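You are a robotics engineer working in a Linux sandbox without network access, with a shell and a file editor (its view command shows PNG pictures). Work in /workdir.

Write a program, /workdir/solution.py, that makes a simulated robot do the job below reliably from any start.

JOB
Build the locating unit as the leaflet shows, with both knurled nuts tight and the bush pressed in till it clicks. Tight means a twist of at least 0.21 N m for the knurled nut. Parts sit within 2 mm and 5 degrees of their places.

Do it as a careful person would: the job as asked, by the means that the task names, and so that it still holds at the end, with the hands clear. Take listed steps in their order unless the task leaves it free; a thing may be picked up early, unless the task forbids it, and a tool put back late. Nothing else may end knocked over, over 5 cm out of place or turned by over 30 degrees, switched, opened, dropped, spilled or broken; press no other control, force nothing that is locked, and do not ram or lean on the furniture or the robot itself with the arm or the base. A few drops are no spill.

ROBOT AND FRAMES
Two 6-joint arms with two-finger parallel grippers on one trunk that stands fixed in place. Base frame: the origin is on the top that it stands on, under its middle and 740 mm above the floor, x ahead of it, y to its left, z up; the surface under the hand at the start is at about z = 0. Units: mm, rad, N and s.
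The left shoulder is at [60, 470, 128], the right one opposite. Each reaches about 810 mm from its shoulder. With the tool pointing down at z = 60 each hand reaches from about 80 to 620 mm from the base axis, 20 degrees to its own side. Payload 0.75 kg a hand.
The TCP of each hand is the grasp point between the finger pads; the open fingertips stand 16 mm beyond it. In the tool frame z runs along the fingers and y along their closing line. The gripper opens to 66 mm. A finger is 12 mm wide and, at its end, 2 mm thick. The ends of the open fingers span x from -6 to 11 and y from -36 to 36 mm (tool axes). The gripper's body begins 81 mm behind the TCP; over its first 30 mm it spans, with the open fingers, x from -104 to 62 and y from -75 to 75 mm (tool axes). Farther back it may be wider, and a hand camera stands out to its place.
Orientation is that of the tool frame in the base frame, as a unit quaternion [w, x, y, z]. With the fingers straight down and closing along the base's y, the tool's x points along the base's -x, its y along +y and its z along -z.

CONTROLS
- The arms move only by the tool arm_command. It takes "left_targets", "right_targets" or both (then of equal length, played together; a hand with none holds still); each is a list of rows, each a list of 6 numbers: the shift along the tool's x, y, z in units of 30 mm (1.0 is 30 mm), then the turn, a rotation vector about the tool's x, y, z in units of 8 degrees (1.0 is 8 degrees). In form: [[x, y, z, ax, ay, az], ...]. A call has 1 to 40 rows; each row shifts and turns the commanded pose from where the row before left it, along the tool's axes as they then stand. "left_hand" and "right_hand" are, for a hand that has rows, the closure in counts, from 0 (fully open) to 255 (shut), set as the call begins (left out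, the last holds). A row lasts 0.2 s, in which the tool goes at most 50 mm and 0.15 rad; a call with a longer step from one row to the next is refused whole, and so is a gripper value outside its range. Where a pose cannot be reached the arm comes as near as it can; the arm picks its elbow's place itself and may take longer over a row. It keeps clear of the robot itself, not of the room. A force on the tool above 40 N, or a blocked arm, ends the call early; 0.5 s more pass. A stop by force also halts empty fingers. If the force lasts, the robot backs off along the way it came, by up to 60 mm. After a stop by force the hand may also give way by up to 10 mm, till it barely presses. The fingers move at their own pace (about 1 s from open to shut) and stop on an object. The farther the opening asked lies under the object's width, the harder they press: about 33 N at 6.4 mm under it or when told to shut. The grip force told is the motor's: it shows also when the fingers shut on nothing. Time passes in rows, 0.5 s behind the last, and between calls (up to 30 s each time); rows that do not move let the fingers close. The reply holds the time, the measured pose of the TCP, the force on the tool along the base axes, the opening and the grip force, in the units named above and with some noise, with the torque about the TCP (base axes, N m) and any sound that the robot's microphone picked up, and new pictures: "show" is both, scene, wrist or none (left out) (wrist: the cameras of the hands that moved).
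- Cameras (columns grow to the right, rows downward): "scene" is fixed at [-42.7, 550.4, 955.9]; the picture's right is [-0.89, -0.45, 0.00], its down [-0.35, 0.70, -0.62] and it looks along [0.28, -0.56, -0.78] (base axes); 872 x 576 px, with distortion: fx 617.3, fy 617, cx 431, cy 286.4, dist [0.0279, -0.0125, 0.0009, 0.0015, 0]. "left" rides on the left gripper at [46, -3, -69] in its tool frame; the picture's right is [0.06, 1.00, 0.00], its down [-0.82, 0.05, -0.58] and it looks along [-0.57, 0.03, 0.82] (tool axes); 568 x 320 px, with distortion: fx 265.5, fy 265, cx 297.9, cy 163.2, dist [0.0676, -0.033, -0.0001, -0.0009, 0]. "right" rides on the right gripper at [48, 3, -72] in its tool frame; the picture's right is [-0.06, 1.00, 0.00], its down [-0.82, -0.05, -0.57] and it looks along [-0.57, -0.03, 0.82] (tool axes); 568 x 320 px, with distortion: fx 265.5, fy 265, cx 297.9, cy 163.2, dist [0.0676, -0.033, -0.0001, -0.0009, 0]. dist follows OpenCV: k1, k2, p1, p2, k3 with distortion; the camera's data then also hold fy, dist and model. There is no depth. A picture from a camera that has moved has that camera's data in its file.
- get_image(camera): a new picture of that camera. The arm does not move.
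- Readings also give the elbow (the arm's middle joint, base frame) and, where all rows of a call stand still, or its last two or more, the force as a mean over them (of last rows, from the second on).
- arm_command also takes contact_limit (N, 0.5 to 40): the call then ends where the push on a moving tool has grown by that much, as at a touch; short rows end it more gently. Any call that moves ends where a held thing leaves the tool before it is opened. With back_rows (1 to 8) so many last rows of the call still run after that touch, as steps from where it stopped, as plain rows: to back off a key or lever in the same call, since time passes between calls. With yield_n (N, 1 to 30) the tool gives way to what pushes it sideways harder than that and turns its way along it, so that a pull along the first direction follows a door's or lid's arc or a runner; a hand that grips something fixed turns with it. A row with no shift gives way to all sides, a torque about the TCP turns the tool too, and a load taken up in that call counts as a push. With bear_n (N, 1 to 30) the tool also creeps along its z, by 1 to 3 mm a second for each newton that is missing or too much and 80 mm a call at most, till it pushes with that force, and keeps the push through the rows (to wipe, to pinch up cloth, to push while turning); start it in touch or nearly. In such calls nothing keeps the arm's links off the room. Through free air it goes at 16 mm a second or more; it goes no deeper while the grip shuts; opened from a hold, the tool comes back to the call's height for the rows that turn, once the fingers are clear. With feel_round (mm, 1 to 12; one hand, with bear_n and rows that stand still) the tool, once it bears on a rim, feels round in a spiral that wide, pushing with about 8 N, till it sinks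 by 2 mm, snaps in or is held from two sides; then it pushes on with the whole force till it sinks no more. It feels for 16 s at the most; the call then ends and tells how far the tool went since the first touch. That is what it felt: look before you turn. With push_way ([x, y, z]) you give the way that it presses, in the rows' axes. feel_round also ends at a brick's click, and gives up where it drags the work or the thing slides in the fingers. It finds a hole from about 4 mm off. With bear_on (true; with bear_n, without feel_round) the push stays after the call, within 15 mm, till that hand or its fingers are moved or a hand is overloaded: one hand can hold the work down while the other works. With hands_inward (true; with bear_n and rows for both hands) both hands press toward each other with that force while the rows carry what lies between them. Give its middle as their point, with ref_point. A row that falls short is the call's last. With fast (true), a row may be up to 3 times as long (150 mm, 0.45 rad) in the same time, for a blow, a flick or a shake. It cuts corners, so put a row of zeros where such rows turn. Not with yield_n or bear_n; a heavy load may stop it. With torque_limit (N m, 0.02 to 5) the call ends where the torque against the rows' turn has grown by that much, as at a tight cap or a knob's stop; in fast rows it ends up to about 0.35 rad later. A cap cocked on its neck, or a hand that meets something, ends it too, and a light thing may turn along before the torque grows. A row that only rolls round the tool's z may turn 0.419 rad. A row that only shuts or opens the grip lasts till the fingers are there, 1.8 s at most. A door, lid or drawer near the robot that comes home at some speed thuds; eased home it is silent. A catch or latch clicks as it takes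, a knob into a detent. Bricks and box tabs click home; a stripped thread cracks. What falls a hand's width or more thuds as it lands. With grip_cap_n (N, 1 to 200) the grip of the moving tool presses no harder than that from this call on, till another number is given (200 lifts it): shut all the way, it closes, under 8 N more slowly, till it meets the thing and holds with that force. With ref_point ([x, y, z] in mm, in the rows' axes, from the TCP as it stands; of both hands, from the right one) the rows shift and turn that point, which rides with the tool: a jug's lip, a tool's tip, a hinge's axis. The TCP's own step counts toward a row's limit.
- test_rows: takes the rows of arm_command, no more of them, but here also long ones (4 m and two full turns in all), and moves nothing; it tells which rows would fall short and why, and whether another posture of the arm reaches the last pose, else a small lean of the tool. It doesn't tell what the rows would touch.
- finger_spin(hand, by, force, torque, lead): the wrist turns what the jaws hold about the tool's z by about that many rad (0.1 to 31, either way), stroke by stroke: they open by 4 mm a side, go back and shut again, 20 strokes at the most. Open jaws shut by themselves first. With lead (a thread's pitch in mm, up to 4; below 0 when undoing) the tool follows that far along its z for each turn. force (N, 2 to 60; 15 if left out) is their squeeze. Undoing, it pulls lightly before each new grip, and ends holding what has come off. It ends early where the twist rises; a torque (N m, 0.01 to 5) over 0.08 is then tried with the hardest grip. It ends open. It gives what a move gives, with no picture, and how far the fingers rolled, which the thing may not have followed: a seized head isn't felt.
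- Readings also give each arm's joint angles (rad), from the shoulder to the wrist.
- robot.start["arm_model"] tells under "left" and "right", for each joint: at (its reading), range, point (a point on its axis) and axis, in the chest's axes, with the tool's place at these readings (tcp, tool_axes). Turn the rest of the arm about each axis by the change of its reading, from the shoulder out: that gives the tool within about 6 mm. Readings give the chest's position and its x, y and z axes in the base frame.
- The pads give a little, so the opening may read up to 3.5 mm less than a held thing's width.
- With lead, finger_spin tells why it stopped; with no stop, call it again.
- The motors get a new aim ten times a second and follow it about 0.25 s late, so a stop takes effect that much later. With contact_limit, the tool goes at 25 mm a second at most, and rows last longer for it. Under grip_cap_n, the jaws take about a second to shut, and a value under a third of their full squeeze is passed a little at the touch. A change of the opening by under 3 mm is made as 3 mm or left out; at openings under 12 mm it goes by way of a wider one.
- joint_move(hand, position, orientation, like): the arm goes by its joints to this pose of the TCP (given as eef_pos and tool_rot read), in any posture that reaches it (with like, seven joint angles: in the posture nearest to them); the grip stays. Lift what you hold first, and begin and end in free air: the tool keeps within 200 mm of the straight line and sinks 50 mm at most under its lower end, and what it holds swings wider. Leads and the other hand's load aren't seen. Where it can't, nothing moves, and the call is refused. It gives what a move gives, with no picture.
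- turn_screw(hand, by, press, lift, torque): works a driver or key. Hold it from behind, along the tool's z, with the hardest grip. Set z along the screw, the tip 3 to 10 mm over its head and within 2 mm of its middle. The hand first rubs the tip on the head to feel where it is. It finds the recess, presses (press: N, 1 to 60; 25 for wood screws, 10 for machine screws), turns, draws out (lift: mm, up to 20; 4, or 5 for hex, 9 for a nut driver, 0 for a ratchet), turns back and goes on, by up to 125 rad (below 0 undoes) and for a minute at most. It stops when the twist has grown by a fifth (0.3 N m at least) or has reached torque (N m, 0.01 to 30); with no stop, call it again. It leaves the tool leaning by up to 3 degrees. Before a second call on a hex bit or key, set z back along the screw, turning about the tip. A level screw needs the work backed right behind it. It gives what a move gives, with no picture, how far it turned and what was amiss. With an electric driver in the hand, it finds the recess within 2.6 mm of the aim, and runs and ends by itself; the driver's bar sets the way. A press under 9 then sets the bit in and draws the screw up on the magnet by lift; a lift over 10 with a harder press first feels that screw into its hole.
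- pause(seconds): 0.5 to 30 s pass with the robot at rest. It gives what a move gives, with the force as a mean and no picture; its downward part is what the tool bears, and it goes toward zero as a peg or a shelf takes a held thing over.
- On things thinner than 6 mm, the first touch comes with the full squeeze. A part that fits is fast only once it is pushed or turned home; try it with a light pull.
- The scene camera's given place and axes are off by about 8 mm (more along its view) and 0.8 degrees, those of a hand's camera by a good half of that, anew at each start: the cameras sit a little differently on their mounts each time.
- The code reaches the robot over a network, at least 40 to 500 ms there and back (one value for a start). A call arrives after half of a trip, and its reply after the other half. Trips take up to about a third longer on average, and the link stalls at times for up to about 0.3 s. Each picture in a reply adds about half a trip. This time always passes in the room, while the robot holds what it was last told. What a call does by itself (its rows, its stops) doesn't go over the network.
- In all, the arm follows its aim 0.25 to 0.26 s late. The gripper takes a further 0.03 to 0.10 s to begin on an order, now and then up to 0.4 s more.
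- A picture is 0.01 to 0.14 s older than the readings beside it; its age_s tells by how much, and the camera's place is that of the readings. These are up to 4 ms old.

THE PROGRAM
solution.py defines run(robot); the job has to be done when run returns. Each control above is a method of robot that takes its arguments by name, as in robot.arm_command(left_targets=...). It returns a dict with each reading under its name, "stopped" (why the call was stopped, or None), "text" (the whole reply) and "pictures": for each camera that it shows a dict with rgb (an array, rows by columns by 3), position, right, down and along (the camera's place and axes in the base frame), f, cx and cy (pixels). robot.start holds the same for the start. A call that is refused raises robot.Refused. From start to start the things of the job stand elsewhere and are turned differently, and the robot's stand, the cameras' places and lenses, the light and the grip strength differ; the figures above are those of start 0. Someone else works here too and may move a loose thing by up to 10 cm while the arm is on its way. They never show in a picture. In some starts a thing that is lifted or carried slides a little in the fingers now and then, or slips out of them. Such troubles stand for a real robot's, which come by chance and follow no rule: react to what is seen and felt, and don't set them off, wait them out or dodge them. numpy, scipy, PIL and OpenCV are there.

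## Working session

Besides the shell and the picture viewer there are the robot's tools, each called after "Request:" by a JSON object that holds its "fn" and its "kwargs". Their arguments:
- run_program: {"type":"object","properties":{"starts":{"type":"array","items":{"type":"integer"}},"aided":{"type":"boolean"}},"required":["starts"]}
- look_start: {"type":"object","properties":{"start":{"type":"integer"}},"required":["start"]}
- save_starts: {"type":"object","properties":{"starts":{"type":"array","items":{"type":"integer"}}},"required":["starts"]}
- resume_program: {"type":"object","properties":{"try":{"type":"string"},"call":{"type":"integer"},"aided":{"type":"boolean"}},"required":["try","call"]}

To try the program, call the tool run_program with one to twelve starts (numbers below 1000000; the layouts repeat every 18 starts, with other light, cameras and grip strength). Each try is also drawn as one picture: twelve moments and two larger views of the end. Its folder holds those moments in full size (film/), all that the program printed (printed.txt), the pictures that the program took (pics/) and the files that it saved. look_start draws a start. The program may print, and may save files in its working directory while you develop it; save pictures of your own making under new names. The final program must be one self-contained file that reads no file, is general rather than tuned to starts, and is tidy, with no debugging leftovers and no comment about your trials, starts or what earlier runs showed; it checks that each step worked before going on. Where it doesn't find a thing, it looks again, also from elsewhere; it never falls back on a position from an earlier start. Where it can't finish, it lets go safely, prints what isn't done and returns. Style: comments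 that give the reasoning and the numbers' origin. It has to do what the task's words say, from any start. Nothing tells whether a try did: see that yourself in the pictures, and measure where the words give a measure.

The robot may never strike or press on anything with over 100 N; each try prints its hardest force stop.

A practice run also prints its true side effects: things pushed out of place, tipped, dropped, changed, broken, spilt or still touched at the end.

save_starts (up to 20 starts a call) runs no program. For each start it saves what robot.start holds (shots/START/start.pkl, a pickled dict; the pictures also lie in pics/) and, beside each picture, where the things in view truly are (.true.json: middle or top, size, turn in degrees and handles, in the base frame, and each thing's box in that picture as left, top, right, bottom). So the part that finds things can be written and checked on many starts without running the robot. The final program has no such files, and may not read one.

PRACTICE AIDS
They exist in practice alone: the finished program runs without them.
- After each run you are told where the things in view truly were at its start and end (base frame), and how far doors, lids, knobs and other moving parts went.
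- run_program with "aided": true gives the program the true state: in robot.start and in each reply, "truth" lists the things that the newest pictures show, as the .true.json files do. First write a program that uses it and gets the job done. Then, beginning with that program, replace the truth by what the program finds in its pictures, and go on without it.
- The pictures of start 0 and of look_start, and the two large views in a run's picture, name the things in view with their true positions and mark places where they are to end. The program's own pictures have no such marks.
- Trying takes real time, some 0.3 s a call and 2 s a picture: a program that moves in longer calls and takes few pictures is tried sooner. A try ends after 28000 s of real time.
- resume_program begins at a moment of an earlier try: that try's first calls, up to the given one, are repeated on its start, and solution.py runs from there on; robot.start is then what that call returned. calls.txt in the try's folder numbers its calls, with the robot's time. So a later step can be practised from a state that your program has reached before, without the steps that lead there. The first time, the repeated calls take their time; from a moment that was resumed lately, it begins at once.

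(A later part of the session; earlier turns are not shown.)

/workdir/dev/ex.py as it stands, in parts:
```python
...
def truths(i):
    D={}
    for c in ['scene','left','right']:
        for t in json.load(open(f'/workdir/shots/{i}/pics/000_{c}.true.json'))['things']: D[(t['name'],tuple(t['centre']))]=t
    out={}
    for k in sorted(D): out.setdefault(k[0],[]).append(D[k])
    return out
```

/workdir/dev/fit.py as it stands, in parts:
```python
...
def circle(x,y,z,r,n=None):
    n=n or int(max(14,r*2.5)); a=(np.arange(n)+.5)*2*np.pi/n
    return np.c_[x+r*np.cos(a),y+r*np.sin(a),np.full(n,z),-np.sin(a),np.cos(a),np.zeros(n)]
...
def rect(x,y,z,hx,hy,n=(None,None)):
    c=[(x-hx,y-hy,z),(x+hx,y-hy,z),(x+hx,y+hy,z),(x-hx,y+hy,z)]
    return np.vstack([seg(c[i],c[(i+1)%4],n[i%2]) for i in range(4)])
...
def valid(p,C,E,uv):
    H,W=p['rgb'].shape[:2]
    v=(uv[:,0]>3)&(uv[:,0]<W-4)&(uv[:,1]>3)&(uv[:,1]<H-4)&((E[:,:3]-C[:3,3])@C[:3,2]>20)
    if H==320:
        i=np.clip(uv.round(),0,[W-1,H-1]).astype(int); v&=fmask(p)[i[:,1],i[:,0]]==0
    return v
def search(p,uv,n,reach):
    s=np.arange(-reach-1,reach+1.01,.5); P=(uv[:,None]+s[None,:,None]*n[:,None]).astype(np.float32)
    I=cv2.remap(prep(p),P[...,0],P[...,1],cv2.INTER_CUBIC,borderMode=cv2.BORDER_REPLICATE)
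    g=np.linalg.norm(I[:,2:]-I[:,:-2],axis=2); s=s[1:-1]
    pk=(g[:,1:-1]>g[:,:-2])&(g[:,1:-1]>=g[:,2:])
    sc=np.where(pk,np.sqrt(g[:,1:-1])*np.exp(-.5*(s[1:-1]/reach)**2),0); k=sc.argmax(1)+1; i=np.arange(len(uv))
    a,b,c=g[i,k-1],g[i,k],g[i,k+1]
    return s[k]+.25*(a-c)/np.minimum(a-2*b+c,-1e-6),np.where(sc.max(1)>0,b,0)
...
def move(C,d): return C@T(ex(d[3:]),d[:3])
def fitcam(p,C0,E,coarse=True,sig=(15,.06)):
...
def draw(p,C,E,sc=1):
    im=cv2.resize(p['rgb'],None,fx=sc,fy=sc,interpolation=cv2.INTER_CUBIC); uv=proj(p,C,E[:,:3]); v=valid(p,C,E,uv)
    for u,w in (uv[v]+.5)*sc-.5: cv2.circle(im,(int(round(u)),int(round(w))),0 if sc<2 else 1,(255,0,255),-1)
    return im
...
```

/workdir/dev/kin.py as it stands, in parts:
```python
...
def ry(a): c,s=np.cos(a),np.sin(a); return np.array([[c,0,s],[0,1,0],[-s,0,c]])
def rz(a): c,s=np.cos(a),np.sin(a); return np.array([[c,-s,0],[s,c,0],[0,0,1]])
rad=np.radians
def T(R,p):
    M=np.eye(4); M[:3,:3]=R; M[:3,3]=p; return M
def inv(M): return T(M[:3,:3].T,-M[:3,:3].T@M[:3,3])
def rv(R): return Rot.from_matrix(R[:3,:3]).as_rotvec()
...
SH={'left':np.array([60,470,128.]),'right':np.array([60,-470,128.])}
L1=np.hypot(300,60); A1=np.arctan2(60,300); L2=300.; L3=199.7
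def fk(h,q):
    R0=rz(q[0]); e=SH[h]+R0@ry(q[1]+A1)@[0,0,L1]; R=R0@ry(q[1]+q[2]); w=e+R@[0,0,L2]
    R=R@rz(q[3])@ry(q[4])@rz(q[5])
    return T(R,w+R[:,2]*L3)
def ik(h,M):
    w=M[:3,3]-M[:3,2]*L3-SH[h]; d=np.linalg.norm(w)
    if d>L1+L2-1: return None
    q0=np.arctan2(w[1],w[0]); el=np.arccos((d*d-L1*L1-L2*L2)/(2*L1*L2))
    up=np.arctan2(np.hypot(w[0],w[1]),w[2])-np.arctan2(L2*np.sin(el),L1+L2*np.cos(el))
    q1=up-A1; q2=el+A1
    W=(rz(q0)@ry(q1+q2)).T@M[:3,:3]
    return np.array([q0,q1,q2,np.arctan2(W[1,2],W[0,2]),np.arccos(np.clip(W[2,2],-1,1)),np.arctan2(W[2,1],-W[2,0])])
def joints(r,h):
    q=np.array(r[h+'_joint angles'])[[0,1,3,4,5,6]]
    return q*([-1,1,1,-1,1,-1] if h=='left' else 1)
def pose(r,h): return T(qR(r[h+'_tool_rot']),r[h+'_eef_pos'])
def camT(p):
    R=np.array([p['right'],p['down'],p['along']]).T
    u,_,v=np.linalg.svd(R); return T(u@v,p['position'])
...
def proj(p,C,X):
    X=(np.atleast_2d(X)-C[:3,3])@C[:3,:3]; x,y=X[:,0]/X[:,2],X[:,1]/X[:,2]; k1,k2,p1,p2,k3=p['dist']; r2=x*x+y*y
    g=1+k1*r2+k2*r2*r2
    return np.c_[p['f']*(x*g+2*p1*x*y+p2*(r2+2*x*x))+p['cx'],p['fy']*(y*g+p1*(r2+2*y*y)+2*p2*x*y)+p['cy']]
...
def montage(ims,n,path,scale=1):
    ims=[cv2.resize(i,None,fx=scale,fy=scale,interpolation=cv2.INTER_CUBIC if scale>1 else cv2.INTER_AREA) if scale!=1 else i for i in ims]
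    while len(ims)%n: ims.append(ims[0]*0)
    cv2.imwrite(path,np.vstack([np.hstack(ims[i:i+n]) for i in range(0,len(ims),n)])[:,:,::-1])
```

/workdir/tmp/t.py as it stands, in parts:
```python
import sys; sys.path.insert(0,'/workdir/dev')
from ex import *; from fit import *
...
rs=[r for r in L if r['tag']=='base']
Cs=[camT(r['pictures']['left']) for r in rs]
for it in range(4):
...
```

Request:
{"fn": "run_program", "kwargs": {"starts": [6,16,13]}}

```text
start 6: the program ran to its end; ended at 298 s after 107 calls; force stops 0; side effects: none; picture: runs/005_start6/film.png
truly, at the start (base frame, mm): riser block middle [414.0, 297.0, 15.0], turned 159.0 degrees; blue shim middle [528.0, 429.0, 23.0], turned -92.0 degrees; red shim middle [378.0, 435.0, 22.0], turned -92.0 degrees; pin retainer middle [188.0, -77.0, 7.0], turned 116.0 degrees; dowel middle [394.0, -111.0, 38.0], turned 93.0 degrees; thick washer middle [402.0, -295.0, 36.0], turned 93.0 degrees; dowel middle [397.0, -171.0, 38.0], turned 93.0 degrees; thick washer middle [328.0, -299.0, 36.0], turned 93.0 degrees; rest ring middle [171.0, -212.0, 6.0], turned -179.0 degrees; bullet nose pin middle [470.0, -102.0, 37.0], turned -72.0 degrees; knurled nut middle [318.0, -104.0, 32.0], turned 93.0 degrees; knurled nut middle [322.0, -169.0, 32.0], turned 93.0 degrees; pin bush middle [325.0, -234.0, 31.0], turned 93.0 degrees; parts board middle [358.0, -197.0, 19.0], turned -87.0 degrees; leaflet middle [632.0, 3.0, 133.0], turned -86.0 degrees; green shim middle [453.0, 432.0, 22.0], turned -92.0 degrees
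truly, at the end (base frame, mm): riser block middle [414.0, 297.0, 15.0], turned 159.0 degrees; blue shim middle [528.0, 429.0, 23.0], turned -92.0 degrees; red shim middle [378.0, 435.0, 22.0], turned -92.0 degrees; pin retainer middle [188.0, -77.0, 7.0], turned 116.0 degrees; dowel middle [394.0, -111.0, 38.0], turned 93.0 degrees; thick washer middle [402.0, -295.0, 36.0], turned 93.0 degrees; dowel middle [397.0, -171.0, 38.0], turned 93.0 degrees; thick washer middle [328.0, -299.0, 36.0], turned 93.0 degrees; rest ring middle [171.0, -212.0, 6.0], turned -179.0 degrees; bullet nose pin middle [470.0, -102.0, 37.0], turned -72.0 degrees; knurled nut middle [318.0, -104.0, 32.0], turned 93.0 degrees; knurled nut middle [322.0, -169.0, 32.0], turned 93.0 degrees; pin bush middle [325.0, -234.0, 31.0], turned 93.0 degrees; green shim middle [453.0, 432.0, 22.0], turned -92.0 degrees; shim rest middle [453.0, 432.0, 10.0], turned -92.0 degrees; parts board middle [358.0, -197.0, 19.0], turned -87.0 degrees
base None ["left hand out of reach, approached as far as the arm can: row 11 (row 11: the arm would meet the robot's body; short by 11.0 mm and 0.087 rad)"]
base None ["left hand out of reach, approached as far as the arm can: row 1 (row 1: the arm would meet the robot's body; short by 7.0 mm and 0.105 rad)"]
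base None ["right hand out of reach, approached as far as the arm can: row 10 (row 10: the arm would meet the robot's body; short by 5.0 mm and 0.035 rad)"]

start 16: the program ran to its end; ended at 342 s after 107 calls; force stops 0; side effects: none; picture: runs/005_start16/film.png
truly, at the start (base frame, mm): riser block middle [176.0, 230.0, 15.0], turned -149.0 degrees; blue shim middle [441.0, 451.0, 23.0], turned -106.0 degrees; red shim middle [297.0, 494.0, 22.0], turned -106.0 degrees; pin retainer middle [392.0, 148.0, 7.0], turned -74.0 degrees; dowel middle [312.0, -105.0, 38.0], turned 82.0 degrees; thick washer middle [287.0, -288.0, 36.0], turned 82.0 degrees; dowel middle [304.0, -164.0, 38.0], turned 82.0 degrees; thick washer middle [213.0, -278.0, 36.0], turned 82.0 degrees; rest ring middle [220.0, -408.0, 6.0], turned 168.0 degrees; bullet nose pin middle [248.0, -10.0, 37.0], turned 156.0 degrees; knurled nut middle [239.0, -84.0, 32.0], turned 82.0 degrees; knurled nut middle [230.0, -149.0, 32.0], turned 82.0 degrees; pin bush middle [222.0, -213.0, 31.0], turned 82.0 degrees; parts board middle [261.0, -183.0, 19.0], turned -98.0 degrees; leaflet middle [571.0, 62.0, 133.0], turned -96.0 degrees; green shim middle [369.0, 472.0, 22.0], turned -106.0 degrees
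truly, at the end (base frame, mm): riser block middle [176.0, 230.0, 15.0], turned -149.0 degrees; blue shim middle [441.0, 451.0, 23.0], turned -106.0 degrees; red shim middle [297.0, 494.0, 22.0], turned -106.0 degrees; pin retainer middle [392.0, 148.0, 7.0], turned -74.0 degrees; dowel middle [312.0, -105.0, 38.0], turned 82.0 degrees; thick washer middle [287.0, -288.0, 36.0], turned 82.0 degrees; dowel middle [304.0, -164.0, 38.0], turned 82.0 degrees; thick washer middle [213.0, -278.0, 36.0], turned 82.0 degrees; rest ring middle [220.0, -408.0, 6.0], turned 168.0 degrees; bullet nose pin middle [248.0, -10.0, 37.0], turned 156.0 degrees; knurled nut middle [239.0, -84.0, 32.0], turned 82.0 degrees; knurled nut middle [230.0, -149.0, 32.0], turned 82.0 degrees; pin bush middle [222.0, -213.0, 31.0], turned 82.0 degrees; green shim middle [369.0, 472.0, 22.0], turned -106.0 degrees; shim rest middle [369.0, 472.0, 10.0], turned -106.0 degrees; parts board middle [261.0, -183.0, 19.0], turned -98.0 degrees
base None ["left hand out of reach, approached as far as the arm can: row 10 (row 10: the arm would meet the robot's body; short by 8.0 mm and 0.14 rad)"]
base None ["right hand out of reach, approached as far as the arm can: row 1 (row 1: the arm would meet the robot's body; short by 8.0 mm and 0.105 rad)"]
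base None ["right hand out of reach, approached as far as the arm can: row 7 (row 7: the arm would meet the robot's body; short by 6.0 mm and 0.052 rad)"]
base None ["right hand out of reach, approached as far as the arm can: row 8 (row 8: the arm would meet the robot's body; short by 4.0 mm and 0.07 rad)"]
base None ["right hand out of reach, approached as far as the arm can: row 19 (row 19: the arm would meet the robot's body; short by 3.0 mm and 0.07 rad)"]
base None ["right hand out of reach, approached as far as the arm can: row 4 (row 4: the arm would meet the robot's body; short by 3.0 mm and 0.14 rad)"]
base None ["right hand out of reach, approached as far as the arm can: row 2 (row 2: the arm would meet the robot's body; short by 2.0 mm and 0.14 rad)"]

start 13: the program ran to its end; ended at 301 s after 107 calls; force stops 0; side effects: none; picture: runs/005_start13/film.png
truly, at the start (base frame, mm): riser block middle [254.0, -111.0, 15.0], turned -71.0 degrees; blue shim middle [313.0, 308.0, 23.0], turned -84.0 degrees; red shim middle [164.0, 292.0, 22.0], turned -84.0 degrees; pin retainer middle [418.0, 113.0, 7.0], turned 113.0 degrees; dowel middle [425.0, -243.0, 38.0], turned 90.0 degrees; thick washer middle [426.0, -428.0, 36.0], turned 90.0 degrees; dowel middle [425.0, -303.0, 38.0], turned 90.0 degrees; thick washer middle [351.0, -428.0, 36.0], turned 90.0 degrees; rest ring middle [548.0, -342.0, 6.0], turned 135.0 degrees; bullet nose pin middle [171.0, -232.0, 37.0], turned -140.0 degrees; knurled nut middle [350.0, -233.0, 32.0], turned 90.0 degrees; knurled nut middle [350.0, -298.0, 32.0], turned 90.0 degrees; pin bush middle [351.0, -363.0, 31.0], turned 90.0 degrees; parts board middle [385.0, -328.0, 19.0], turned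 -90.0 degrees; green shim middle [239.0, 300.0, 22.0], turned -84.0 degrees; shim rest middle [239.0, 300.0, 10.0], turned -84.0 degrees
truly, at the end (base frame, mm): riser block middle [254.0, -111.0, 15.0], turned -71.0 degrees; blue shim middle [313.0, 308.0, 23.0], turned -84.0 degrees; red shim middle [164.0, 292.0, 22.0], turned -84.0 degrees; pin retainer middle [418.0, 113.0, 7.0], turned 113.0 degrees; dowel middle [425.0, -243.0, 38.0], turned 90.0 degrees; thick washer middle [426.0, -428.0, 36.0], turned 90.0 degrees; dowel middle [425.0, -303.0, 38.0], turned 90.0 degrees; thick washer middle [351.0, -428.0, 36.0], turned 90.0 degrees; rest ring middle [548.0, -342.0, 6.0], turned 135.0 degrees; bullet nose pin middle [171.0, -232.0, 37.0], turned -140.0 degrees; knurled nut middle [350.0, -233.0, 32.0], turned 90.0 degrees; knurled nut middle [350.0, -298.0, 32.0], turned 90.0 degrees; pin bush middle [351.0, -363.0, 31.0], turned 90.0 degrees; parts board middle [385.0, -328.0, 19.0], turned -90.0 degrees; green shim middle [239.0, 300.0, 22.0], turned -84.0 degrees; shim rest middle [239.0, 300.0, 10.0], turned -84.0 degrees
own None ["left hand out of reach, approached as far as the arm can: row 11 (row 11: the arm would meet the robot's body; short by 14.0 mm and 0.105 rad)"]
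```

```bash
cd /workdir; cat > tmp/cal1.py <<'EOF'
import sys; sys.path.insert(0,'/workdir/dev')
from ex import *; from fit import *
def base(g=(54,89,41,76,5,23.7,26,6.7,-43.5,7.5,45)):
    hx,hy,sx,sy,sr,sz,dy,dr,lx,lhx,lhy=g
    return np.vstack([rect(0,0,20,hx,hy,(28,45)),rect(lx,0,20,lhx,lhy,(4,20))]+[circle(0,s*dy,20,dr,16) for s in(-1,1)]+[circle(a*sx,b*sy,sz,sr,14) for a in(-1,1) for b in(-1,1)])
def plate(z): return np.vstack([rect(0,0,z,62,20)]+[circle(x,0,z,r) for x,r in[(-48,6),(48,6),(-26,6.7),(26,6.7)]])
def board(): return np.vstack([rect(0,0,22,130,75),circle(-97.5,-37.5,42,15),circle(-32.5,-37.5,42,15),circle(32.5,-37.5,39,14),circle(97.5,-37.5,38,13),circle(97.5,37.5,38,13)])
def pl(t): return T(rz(rad(t['yaw'])),[*t['centre'][:2],0])
if __name__=='__main__':
  out=[]
  for i,B in {6:[325,58],16:[300,95],13:[332,-57]}.items():
    L=pickle.load(open(f'runs/005_start{i}/log.pkl','rb')); t=truths(i)
    for h in SH:
        rs=[r for r in L if r['hand']==h and r['tag'] in('base','own')]
        own=np.vstack([tr(pl(t[n][0]),plate(z)) for n,z in[('red shim',23),('green shim',24),('blue shim',25),('riser block',30)]]) if h=='left' else tr(pl(t['parts board'][0]),board())
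        Eb=tr(T(np.eye(3),[*B,0]),base())
        def model(r,x):
            q=ik(h,pose(r,h)); return fk(h,q+x)@inv(pose(r,h))@camT(r['pictures'][h])
        x=np.zeros(6)
        for it in range(3):
            F=[fitcam(r['pictures'][h],model(r,x),Eb if r['tag']=='base' else own) for r in rs]
            G=[(r,f) for r,f in zip(rs,F) if f and f['frac']>.68 and f['n']>100]
            def res(x):
                o=[x/.05]
                for r,f in G:
                    M=model(r,x); o+=[(M[:3,3]-f['C'][:3,3])/4,np.degrees(rv(M@inv(f['C'])))]
                return np.concatenate(o)
            s=least_squares(res,x,loss='cauchy'); x=s.x
        print(i,h,len(G),'of',len(rs),np.degrees(x),np.abs(s.fun[6:].reshape(-1,6)).mean(0)*[4,4,4,1,1,1],flush=True)
        for r,f in G: out.append(dict(i=i,h=h,tag=r['tag'],k=[id(a) for a in L].index(id(r)),f=f,pose=pose(r,h),cam=camT(r['pictures'][h]),cmd=r['cmd'],q=joints(r,h),force=r[h+'_contact_force']))
  pickle.dump(out,open('tmp/cal1.pkl','wb'))
EOF
time python3 tmp/cal1.py
```

```text
6 left 38 of 38 [ 0.02 -1.71  2.24 -0.71  0.7  -9.17] [7.99 3.02 4.1  0.17 0.31 0.13]
6 right 36 of 38 [ 2.32  0.01  1.19 -1.38 -1.41  2.21] [2.82 2.87 2.57 0.54 1.17 0.26]
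16 left 38 of 38 [ 1.42  0.51  1.16 -3.33 -3.04  0.87] [2.86 2.24 1.4  0.37 0.53 0.3 ]
16 right 37 of 38 [-0.4   0.37  0.18 -1.39 -0.77 -1.37] [5.88 4.79 3.97 0.4  0.86 0.18]
13 left 36 of 38 [-2.48 -0.86  0.64  1.86 -2.7   0.97] [3.24 3.35 2.82 0.33 0.66 0.15]
13 right 36 of 38 [ 0.54 -0.29  1.98 -0.78 -0.09  0.49] [4.09 4.7  1.82 0.42 1.05 0.51]
real	1m40.583s
user	1m39.458s
sys	0m1.232s
```

```bash
cd /workdir; cat > tmp/cal2.py <<'EOF'
import sys; sys.path.insert(0,'/workdir/dev')
from ex import *; from fit import *
D=pickle.load(open('tmp/cal1.pkl','rb'))
def grav(h,q,m=(0.5,0.5,0.9)):
    # torque about each joint from unit-ish masses at elbow, wrist and hand
    R0=rz(q[0]); S=SH[h]; e=S+R0@ry(q[1]+A1)@[0,0,L1]; R=R0@ry(q[1]+q[2]); w=e+R@[0,0,L2]; R4=R@rz(q[3]); R5=R4@ry(q[4]); c=w+R5[:,2]*100
    ax=[np.array([0,0,1.]),R0[:,1],R0[:,1],R[:,2],R4[:,1],R5[:,2]]; pt=[S,S,e,w,w,w]; P=[e,w,c]
    G=np.zeros((6,3))
    for j in range(6):
        for k in range(3):
            G[j,k]=np.cross(P[k]-pt[j],[0,0,-9.81e-3])@ax[j]*(j<=[1,2,5][k])
    return G@m
for d in D:
    d['qr']=ik(d['h'],d['pose']); d['qc']=ik(d['h'],d['cmd']); d['g']=grav(d['h'],d['qr']); d['mount']=inv(d['pose'])@d['cam']
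for i in(6,16,13):
  for h in SH:
    S=[d for d in D if d['i']==i and d['h']==h]
    mount=S[0]['mount'].copy(); mount[:3,3]=np.mean([d['mount'][:3,3] for d in S],0)
    prev=None
    for d in S:
        d['dir']=np.sign(d['qr']-prev) if prev is not None else np.zeros(6); prev=d['qr']
    def dq(x,d): return x[:6]+x[6:12]*d['g']+x[12:18]*d['dir']
    def W(x,d):
        w=x[24:28] if d['tag']=='base' else x[28:32]; c=np.array([330,400*(1 if h=='left' else -.7),0]) if d['tag']=='own' else np.array([320,0,0])
        return T(rz(w[3]),c+w[:3])@T(np.eye(3),-c)
    def res(x):
        o=[x[:6]/.08,x[6:12]/.03,x[12:18]/.01,x[18:21]/3,x[21:24]/.006,x[24:28]/[15,15,2,.005],x[28:32]/[.5,.5,.3,.005]]
        for d in S:
            M=move(fk(h,d['qr']+dq(x,d))@mount,x[18:24]); C=W(x,d)@d['f']['C']
            P=inv(C)@M; o+=[(P@[0,0,220,1])[:3]-[0,0,220],np.degrees(rv(P))/.25]
        return np.concatenate(o)
    s=least_squares(res,np.zeros(32),loss='soft_l1',x_scale='jac'); x=s.x
    print(i,h,'off',np.degrees(x[:6]),'comp deg/Nm',np.degrees(x[6:12]),'lash',np.degrees(x[12:18]))
    print('     mount',x[18:21],np.degrees(x[21:24]),'base',x[24:27],np.degrees(x[27]),'own',x[28:31],'res',np.abs(s.fun[32:].reshape(-1,6)).mean(0)*[1,1,1,.25,.25,.25])
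    e=np.array([np.degrees(d['qr']-d['qc']) for d in S if abs(d['qr']-d['qc']).max()<.05]); dd=np.array([d['dir'] for d in S if abs(d['qr']-d['qc']).max()<.05])
    print('     trail',np.median(e*dd,0),'sd',np.median(abs(e*dd-np.median(e*dd,0)),0),'mean',np.mean(e-np.median(e*dd,0)*dd,0))
    if i==6 and h=='right':
        for d in S[:38:2]:
            C=W(x,d)@d['f']['C']; qt=ik(h,C@inv(move(mount,x[18:24])))
            if qt is not None: print('        ',d['tag'],np.degrees(d['qr']).round(),np.degrees(qt-d['qr']),d['g'][1:5],d['dir'])
EOF
time python3 tmp/cal2.py
```

```text
6 left off [ 0.34 -0.01 -0.29 -0.6   1.18 -8.93] comp deg/Nm [-0.    0.01  0.05 -0.12 -0.14 -0.  ] lash [-0.02 -0.03  0.05 -0.02 -0.   -0.02]
     mount [-0.67  4.29  1.31] [ 0.04  0.03 -0.  ] base [11.39 -9.28  1.36] 0.06188418481520689 own [-2.2   0.07 -0.1 ] res [0.45 0.47 0.35 0.22 0.19 0.1 ]
     trail [-0.15 -0.7  -0.32 -0.05 -0.12 -0.02] sd [0.15 0.49 0.3  0.24 0.24 0.31] mean [ 0.25  0.02  0.09 -0.32  0.08  0.32]
6 right off [ 1.25 -2.13 -3.89 -1.09 -0.57  0.6 ] comp deg/Nm [ 0.    0.18  1.09  0.49  0.32 -0.  ] lash [-0.   -0.03  0.03 -0.07  0.09  0.04]
     mount [-0.92 -4.79  3.28] [0.35 0.14 0.11] base [ 7.98 -5.45  4.7 ] 0.5657603958395312 own [ 0.25 -0.04 -0.06] res [0.64 0.62 0.99 0.8  0.59 0.3 ]
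     trail [-0.12 -0.91 -0.4  -0.08 -0.19 -0.28] sd [0.1  0.54 0.24 0.27 0.23 0.17] mean [ 0.03  0.57  0.21 -0.24 -0.09  0.09]
         own [ 56.   3.  89. -22.  87. -84.] [ 4.74 -1.38  2.15 -4.37 -0.33  4.84] [5.54 4.14 0.33 0.01] [0. 0. 0. 0. 0. 0.]
         own [ 62.  -5. 107. -30.  74. -62.] [ 3.78  0.9  -0.67 -3.27  1.97  3.54] [4.72 4.11 0.42 0.03] [ 1. -1.  1. -1.  1.  1.]
         own [35. 19. 81. 16. 90. 83.] [ 2.16 -2.33  1.89 -2.59 -2.31  1.66] [ 6.81  3.92 -0.23 -0.15] [-1. -1.  1.  1. -1.  1.]
         own [ 43.  14.  84.  -7.  89. -64.] [ 2.52 -1.98  1.61 -2.73 -1.4   2.33] [ 6.41  3.97  0.11 -0.11] [-1.  1. -1. -1.  1. -1.]
         own [ 38.  22.  72.   3. 104. -15.] [ 2.98 -3.45  3.64 -2.92 -3.46  2.95] [ 7.    3.84 -0.05 -0.27] [-1. -1.  1.  1. -1. -1.]
         own [ 50. -21. 121.   2.  56.  96.] [ 4.74 -0.17  0.07 -6.   -0.17  6.72] [ 3.46  4.43 -0.02  0.37] [ 1. -1.  1. -1. -1.  1.]
         base [66. 37. 45. -5. 97. -4.] [ 1.1  -0.35  0.07 -0.7  -0.17  0.43] [8.34 4.09 0.07 0.01] [-1. -1. -1.  1.  1. -1.]
         base [58. 36. 45. 16. 88. 96.] [ 1.44 -0.75  0.55 -1.51 -0.4   0.82] [ 8.45  4.24 -0.25  0.16] [-1.  1. -1.  1.  1. -1.]
         base [67. 44. 37. -1. 94. 73.] [ 1.12  0.24 -1.04 -0.84  0.72  0.63] [8.83 4.15 0.02 0.08] [ 1.  1. -1. -1. -1.  1.]
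         base [ 61.  24.  74.  -2.  67. -63.] [ 1.74 -1.12  1.35 -1.86 -1.07  1.  ] [7.6  4.32 0.03 0.23] [-1. -1.  1.  1. -1.  1.]
         base [53. 17. 87. 22. 59.  1.] [ 1.34 -1.16  1.84 -1.17 -2.03  0.36] [ 6.97  4.25 -0.28  0.22] [ 1.  1.  1. -1. -1. -1.]
         base [ 54.  24.  72.   9.  67. -84.] [ 1.   -0.52  0.32 -0.66 -0.07  0.34] [ 7.66  4.35 -0.13  0.25] [ 1.  1. -1. -1.  1.  1.]
         base [ 72.  32.  63. -12.  79.  34.] [ 0.97 -0.93  1.11 -0.49 -0.87  0.24] [8.08 4.2  0.18 0.09] [ 1. -1.  1. -1. -1. -1.]
         base [70. 24. 77. -7. 63. 62.] [ 1.25 -0.76  0.97 -1.12 -0.78  0.69] [7.58 4.28 0.09 0.24] [-1. -1.  1. -1. -1. -1.]
         base [ 76.  44.  37. -16. 102.  35.] [ 0.98 -0.75  0.73 -0.51 -0.59  0.29] [ 8.73  4.02  0.24 -0.04] [ 1.  1. -1. -1.  1.  1.]
         base [ 59.  16.  91.   2.  49. -63.] [ 1.86 -1.08  1.46 -2.33 -1.38  1.54] [ 6.89  4.3  -0.02  0.36] [-1. -1.  1.  1. -1. -1.]
         base [72. 17. 88. -8. 52. 81.] [ 1.12 -0.95  1.17 -0.93 -0.91  0.37] [7.   4.33 0.1  0.34] [ 1. -1.  1. -1. -1.  1.]
         base [ 57.   9.  91.   3.  58. -54.] [ 1.59 -0.59  0.46 -1.49 -0.38  1.01] [ 6.35  4.38 -0.04  0.33] [ 1. -1.  1. -1. -1. -1.]
16 left off [ 1.63 -0.18  1.88 -3.47 -1.42  0.69] comp deg/Nm [-0.   -0.03 -0.38 -0.14  0.07  0.  ] lash [-0.01  0.02 -0.01 -0.06 -0.01  0.03]
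     mount [ 2.04 -3.32  5.88] [-0.31  0.38  0.18] base [-1.95  4.88  5.6 ] 0.2673171001266576 own [ 2.19 -0.4  -0.  ] res [0.4  0.37 0.4  0.31 0.25 0.15]
     trail [-0.07 -0.64 -0.33 -0.13 -0.23 -0.19] sd [0.13 0.3  0.25 0.25 0.16 0.28] mean [ 0.23  0.24  0.11 -0.28  0.04  0.36]
16 right off [ 1.27 -1.22 -2.26 -1.34 -0.61 -0.48] comp deg/Nm [-0.    0.11  0.68  0.75  0.15  0.  ] lash [ 0.   -0.04 -0.    0.09  0.04  0.01]
     mount [ 3.72 -2.1  -3.83] [ 0.32 -0.17 -0.15] base [-17.15   5.49   5.67] 0.6601947973909355 own [ 0.17 -0.31 -0.1 ] res [0.89 0.87 1.06 0.41 0.56 0.31]
     trail [-0.04 -0.86 -0.27  0.02 -0.05 -0.21] sd [0.15 0.86 0.31 0.16 0.25 0.27] mean [-0.06 -0.28  0.23  0.15 -0.24 -0.14]
13 left off [-1.06  0.01  0.78  1.69 -2.8   2.49] comp deg/Nm [-0.   -0.05 -0.22  0.34  0.18  0.  ] lash [-0.    0.01  0.   -0.02 -0.02  0.06]
     mount [ 1.89 -2.14 -6.69] [ 0.21 -0.11 -0.08] base [13.36  6.46  5.72] -0.11027024294526135 own [ 7.66  0.04 -0.14] res [0.44 0.38 0.44 0.32 0.29 0.17]
     trail [-0.12 -0.95 -0.22  0.   -0.17 -0.19] sd [0.13 1.28 0.76 0.4  0.58 0.21] mean [-0.16  1.04 -0.66  0.37  0.54 -0.17]
13 right off [ 0.65 -1.15 -7.21 -0.67  1.72 -0.  ] comp deg/Nm [-0.    0.19  1.65  0.53 -0.85  0.  ] lash [-0.01 -0.05 -0.03 -0.05 -0.02 -0.01]
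     mount [ 4.78 -3.52  7.56] [-0.19 -0.09 -0.1 ] base [1.8  8.32 1.37] 0.1379081300804553 own [-0.14 -0.52 -0.  ] res [0.45 0.44 0.86 0.6  0.5  0.3 ]
     trail [-0.08 -0.3  -0.35  0.   -0.14 -0.15] sd [0.18 0.42 0.17 0.47 0.18 0.21] mean [ 0.2   0.59  0.01 -0.44  0.18  0.19]
real	0m11.930s
user	0m12.057s
sys	0m0.044s
```

```bash
cd /workdir; cat > tmp/t.py <<'EOF'
import sys; sys.path.insert(0,'/workdir/dev')
from ex import *
L=pickle.load(open('runs/005_start6/log.pkl','rb'))
rs=[r for r in L if r['tag']=='finger' and r['hand']=='right']
print([r['right_width'] for r in rs],[r['right_finger_force'] for r in rs])
lut=((np.arange(256)/255)**.5*255).astype(np.uint8)
montage([lut[rs[i]['pictures']['right']['rgb']][90:,60:540] for i in(5,1,3,4)],2,'tmp/a.png',2)
EOF
python3 tmp/t.py
```

```text
[53.0, 40.1, 26.9, 13.9, 0.0, 66.0] [0.0, 0.1, 0.0, 0.1, 25.8, 0.0]
```

View /workdir/tmp/a.png

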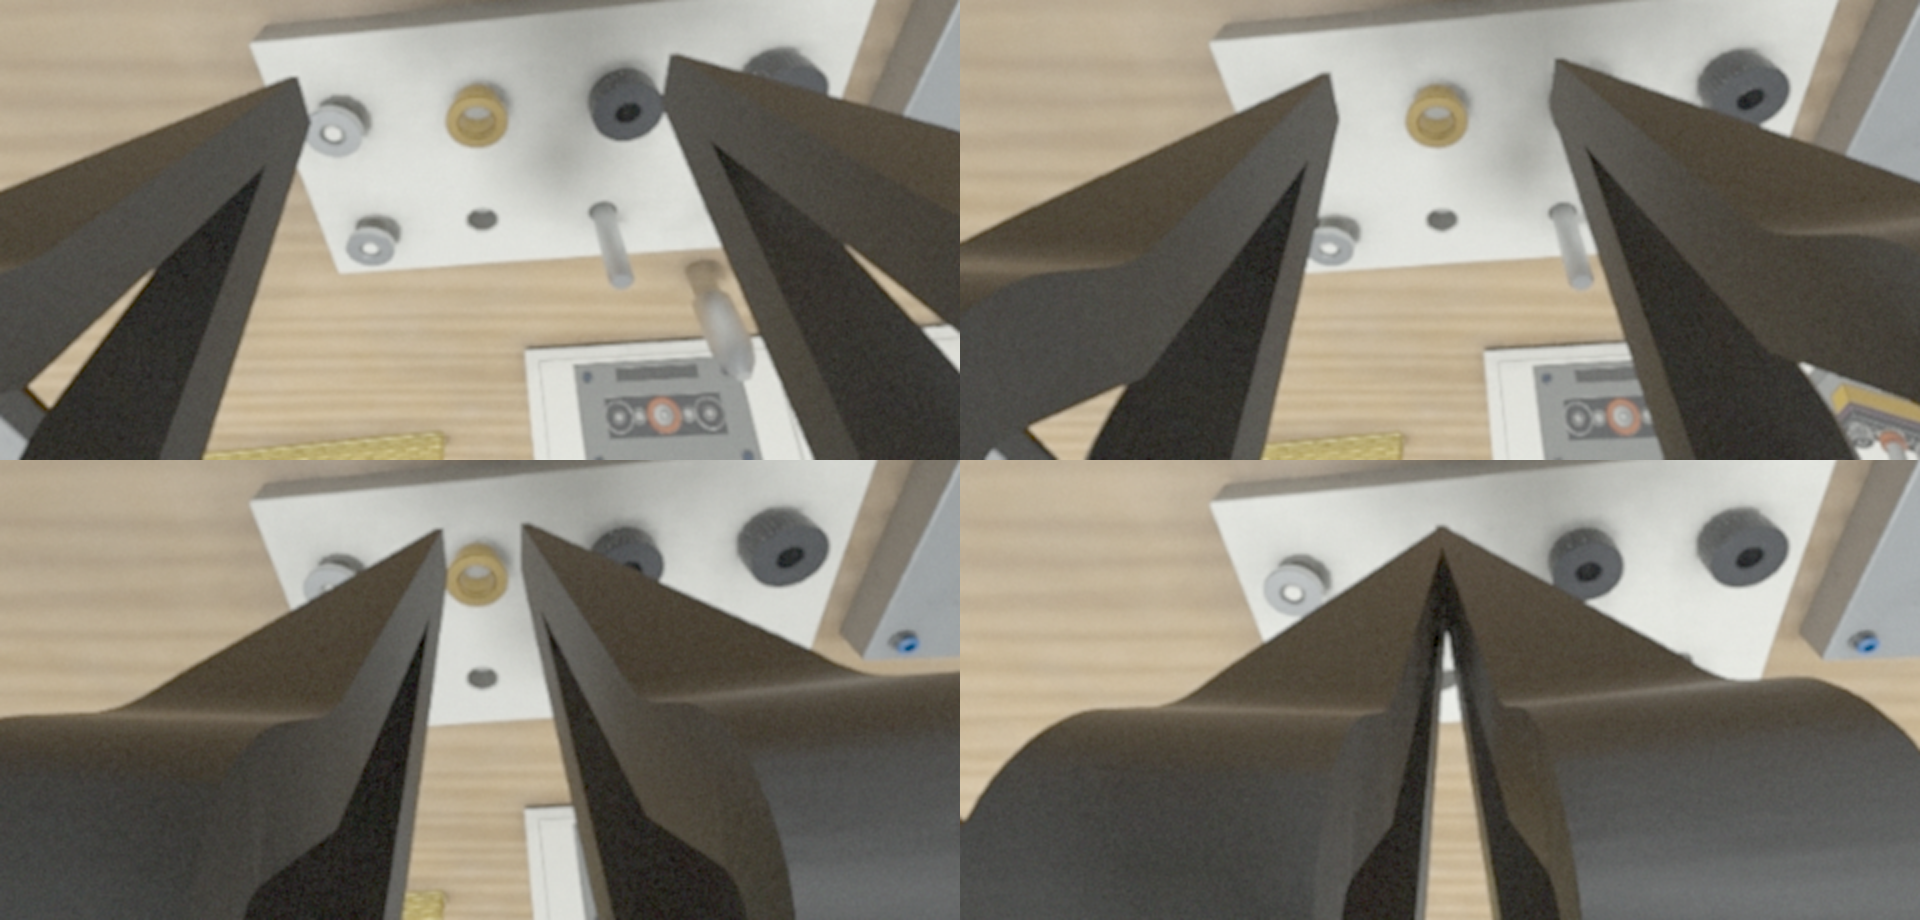

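```bash
cd /workdir; cat > tmp/cal3.py <<'EOF'
import sys; sys.path.insert(0,'/workdir/dev')
from ex import *; from fit import *
from scipy.sparse import lil_matrix
def grav(h,q,m=(0.5,0.5,0.9)):
    R0=rz(q[0]); S=SH[h]; e=S+R0@ry(q[1]+A1)@[0,0,L1]; R=R0@ry(q[1]+q[2]); w=e+R@[0,0,L2]; R4=R@rz(q[3]); R5=R4@ry(q[4]); c=w+R5[:,2]*100
    ax=[np.array([0,0,1.]),R0[:,1],R0[:,1],R[:,2],R4[:,1],R5[:,2]]; pt=[S,S,e,w,w,w]; P=[e,w,c]
    G=np.zeros((6,3))
    for j in range(6):
        for k in range(3): G[j,k]=np.cross(P[k]-pt[j],[0,0,-9.81e-3])@ax[j]*(j<=[1,2,5][k])
    return G@m
G0=dict(bz=24,hx=54,hy=89,sx=41,sy=76,sr=5,sz=3.7,dy=26,dr=6.7,lx=-43.5,lhx=7.5,lhy=45,studz=97,study=48,studr=4.6,
  px=62,py=20,h1=48,r1=6,h2=26,r2=6.7, Bx=130,By=75,Bz=22,nx1=-97.5,nx2=-32.5,ny=-37.5,nr=15,ni=6,bx=32.5,br=14,bi=8.5,wx=97.5,wy=37.5,wr=13,wi=6,hox=27,hor=7.5)
K=list(G0)
def geo(g,kind):
    g=dict(zip(K,g)); z=g['bz']
    if kind=='base': return np.vstack([rect(0,0,z,g['hx'],g['hy'],(28,45)),rect(g['lx'],0,z,g['lhx'],g['lhy'],(4,20))]+[circle(0,s*g['dy'],z,g['dr'],16) for s in(-1,1)]+[circle(a*g['sx'],b*g['sy'],z+g['sz'],g['sr'],14) for a in(-1,1) for b in(-1,1)]+[circle(0,s*g['study'],g['studz'],g['studr'],14) for s in(-1,1)])
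    if kind=='board': return np.vstack([rect(0,0,g['Bz'],g['Bx'],g['By'],(50,30))]+[circle(*a,24) for a in[(-g['nx1'],-g['ny'],42,g['nr']),(-g['nx2'],-g['ny'],42,g['nr']),(-g['bx'],-g['ny'],39,g['br']),(-g['bx'],-g['ny'],39,g['bi']),(-g['wx'],g['wy'],38,g['wr']),(-g['wx'],-g['wy'],38,g['wr']),(-g['hox'],-g['wy'],g['Bz'],g['hor'])]])@np.diag([-1,1,1,-1,1,1])@np.diag([1,-1,1,1,-1,1])
    return np.vstack([rect(0,0,kind,g['px'],g['py'],(30,10))]+[circle(s*x,0,kind,r,16) for s in(-1,1) for x,r in[(g['h1'],g['r1']),(g['h2'],g['r2'])]])
if __name__=='__main__':
    D=pickle.load(open('tmp/cal1.pkl','rb')); logs={i:pickle.load(open(f'runs/005_start{i}/log.pkl','rb')) for i in(6,16,13)}
    names=K[:]; x0=list(G0.values()); sig=[5]*len(K); sig[K.index('dy')]=.2; sig[K.index('studz')]=15; sig[K.index('px')]=.1;sig[K.index('Bx')]=.3
    def add(n,v,s):
        names.extend([n]*len(v)); x0.extend(v); sig.extend(s); return slice(len(x0)-len(v),len(x0))
    P={}
    for i,B in {6:[334,50],16:[292,97],13:[338,-50]}.items():
        t=truths(i); P[i,'base']=add('base',[*B,0],[30,30,.01])
        for n in['red shim','green shim','blue shim','riser block','parts board']: P[i,n]=add(n,[*t[n][0]['centre'][:2],rad(t[n][0]['yaw'])],[.3,.3,.005])
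        for h in SH: P[i,h]=add('arm',[0]*18,[.08]*6+[.005]*6+[5]*3+[.008]*3)
    for d in D:
        d['p']=logs[d['i']][d['k']]['pictures'][d['h']]; d['qr']=ik(d['h'],d['pose']); d['g']=grav(d['h'],d['qr']); d['mount']=inv(d['pose'])@d['cam']; d['C']=d['f']['C']
        d['things']=[('base','base')] if d['tag']=='base' else [('parts board','board')] if d['h']=='right' else [('red shim',23),('green shim',24),('blue shim',25),('riser block',30)]
        d['n']=add('pic',[0]*6,[.4]*3+[.002]*3)
    x0=np.array(x0,float); sig=np.array(sig,float); x=x0.copy()
    def cam(d,x):
        a=x[P[d['i'],d['h']]]; return move(move(fk(d['h'],d['qr']+a[:6]+a[6:12]*d['g'])@d['mount'],a[12:18]),x[d['n']])
    def pts(d,x): return np.vstack([tr(T(rz(x[P[d['i'],n]][2]),[*x[P[d['i'],n]][:2],0]),geo(x[:len(K)],k)) for n,k in d['things']])
    for it in range(6):
        for d in D:
            if it<3: d['f']=fitcam(d['p'],d['C'] if it==0 else cam(d,x),pts(d,x),coarse=it==0 or d['h']=='right' and d['tag']=='own')
            else:
                C=cam(d,x); E=pts(d,x); uv,n=pn(d['p'],C,E); v=np.where(valid(d['p'],C,E,uv))[0]; o,g=search(d['p'],uv[v],n[v],3); k=g>8
                d['f']=dict(idx=v[k],tgt=(uv[v]+o[:,None]*n[v])[k],nrm=n[v][k],frac=(abs(o)<.7).mean())
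        for gn in range(5):
            H=np.diag(1/sig**2); b=-(x-x0)/sig**2
            for d in D:
                f=d['f']
                if f is None or f['frac']<.55: continue
                def r(x): return ((proj(d['p'],cam(d,x),pts(d,x)[f['idx'],:3])-f['tgt'])*f['nrm']).sum(1)
                gi=range(15) if d['tag']=='base' else range(21,len(K)) if d['h']=='right' else range(15,21)
                I=np.r_[list(gi),np.r_[P[d['i'],d['h']]],np.r_[d['n']],np.concatenate([np.r_[P[d['i'],n]] for n,_ in d['things']])]
                r0=r(x)
                if gn in(0,2):
                    d['J']=np.zeros((len(r0),len(I)))
                    for j,k in enumerate(I): y=x.copy(); y[k]+=1e-5; d['J'][:,j]=(r(y)-r0)/1e-5
                J=d['J']; w=1/(1+(r0/(.5 if it or gn>2 else 30))**2)/.8**2
                H[np.ix_(I,I)]+=J.T@(J*w[:,None]); b[I]-=J.T@(w*r0)
            x=x+np.linalg.solve(H,b)
        print(it,np.mean([d['f']['frac'] for d in D if d['f']]),flush=True)
    print({k:round(float(v),2) for k,v in zip(K,x)})
    for i in logs:
        print(i,'base',x[P[i,'base']]*[1,1,57.3])
        for h in SH:
            a=x[P[i,h]]; nn=np.array([x[d['n']] for d in D if d['i']==i and d['h']==h]); print(' ',h,np.degrees(a[:12]),a[12:15],np.degrees(a[15:]),'pic',nn.std(0)*[1,1,1,57,57,57])
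    pickle.dump({k:x[v] for k,v in P.items()},open('tmp/cal3.pkl','wb'))
    S=[d for d in D if d['i']==6 and d['h']=='right']
    montage([draw(d['p'],cam(d,x),pts(d,x),2)[:380,250:950] for d in S[3:5]+S[20:22]],2,'tmp/a.png')
EOF
time OMP_NUM_THREADS=1 python3 tmp/cal3.py
```

```text
0 0.7925412163817919
1 0.8343838415039849
2 0.8387752121816693
3 0.7868208630526443
4 0.83328387717679
5 0.8343741772696636
{'bz': 23.12, 'hx': 54.31, 'hy': 89.3, 'sx': 41.11, 'sy': 76.19, 'sr': 5.11, 'sz': 4.15, 'dy': 26.02, 'dr': 6.48, 'lx': -44.78, 'lhx': 9.53, 'lhy': 45.1, 'studz': 94.6, 'study': 48.09, 'studr': 4.51, 'px': 61.95, 'py': 20.03, 'h1': 48.1, 'r1': 5.69, 'h2': 26.04, 'r2': 6.24, 'Bx': 129.83, 'By': 74.81, 'Bz': 21.32, 'nx1': -94.63, 'nx2': -29.75, 'ny': -35.04, 'nr': 15.0, 'ni': 6.0, 'bx': 35.34, 'br': 13.71, 'bi': 8.75, 'wx': 99.96, 'wy': 36.64, 'wr': 13.6, 'wi': 6.0, 'hox': 27.41, 'hor': 7.34}
6 base [338.81  48.48   0.23]
  left [ 0.49  0.39 -0.55 -0.59  1.21 -8.87  0.   -0.07  0.07 -0.32 -0.09  0.  ] [-0.41  4.78  1.23] [0.08 0.04 0.  ] pic [0.21 0.21 0.28 0.08 0.08 0.05]
  right [ 0.37 -0.08 -0.86 -0.86 -0.26  0.11  0.    0.04  0.22  0.04  0.06  0.  ] [-1.77 -3.46 -1.46] [0.01 0.21 0.16] pic [0.18 0.14 0.29 0.05 0.05 0.05]
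16 base [294.74  99.28  -0.07]
  left [ 1.33 -0.83  1.26 -3.46 -1.58  0.77  0.    0.06 -0.13  0.27 -0.02  0.  ] [ 2.19 -3.56  5.58] [-0.31  0.31  0.15] pic [0.29 0.27 0.39 0.08 0.06 0.04]
  right [-0.09  0.37 -0.72 -0.98 -0.77 -1.09  0.   -0.    0.19 -0.34 -0.47  0.  ] [ 3.02 -2.31 -4.4 ] [ 0.17 -0.02 -0.1 ] pic [0.21 0.27 0.28 0.08 0.05 0.05]
13 base [336.85 -49.87  -0.23]
  left [-1.79 -1.33  2.74  1.71 -3.12  1.86  0.    0.07 -0.42  0.54  0.17  0.  ] [ 1.22 -1.83 -9.08] [ 0.15 -0.02 -0.07] pic [0.36 0.4  0.55 0.11 0.08 0.07]
  right [ 0.16  0.58 -1.71 -0.51  1.93 -0.08  0.   -0.01  0.19 -0.    0.1   0.  ] [ 4.76 -2.03  4.77] [-0.21 -0.16 -0.13] pic [0.16 0.15 0.22 0.04 0.05 0.04]
real	2m6.443s
user	2m4.989s
sys	0m1.424s
```

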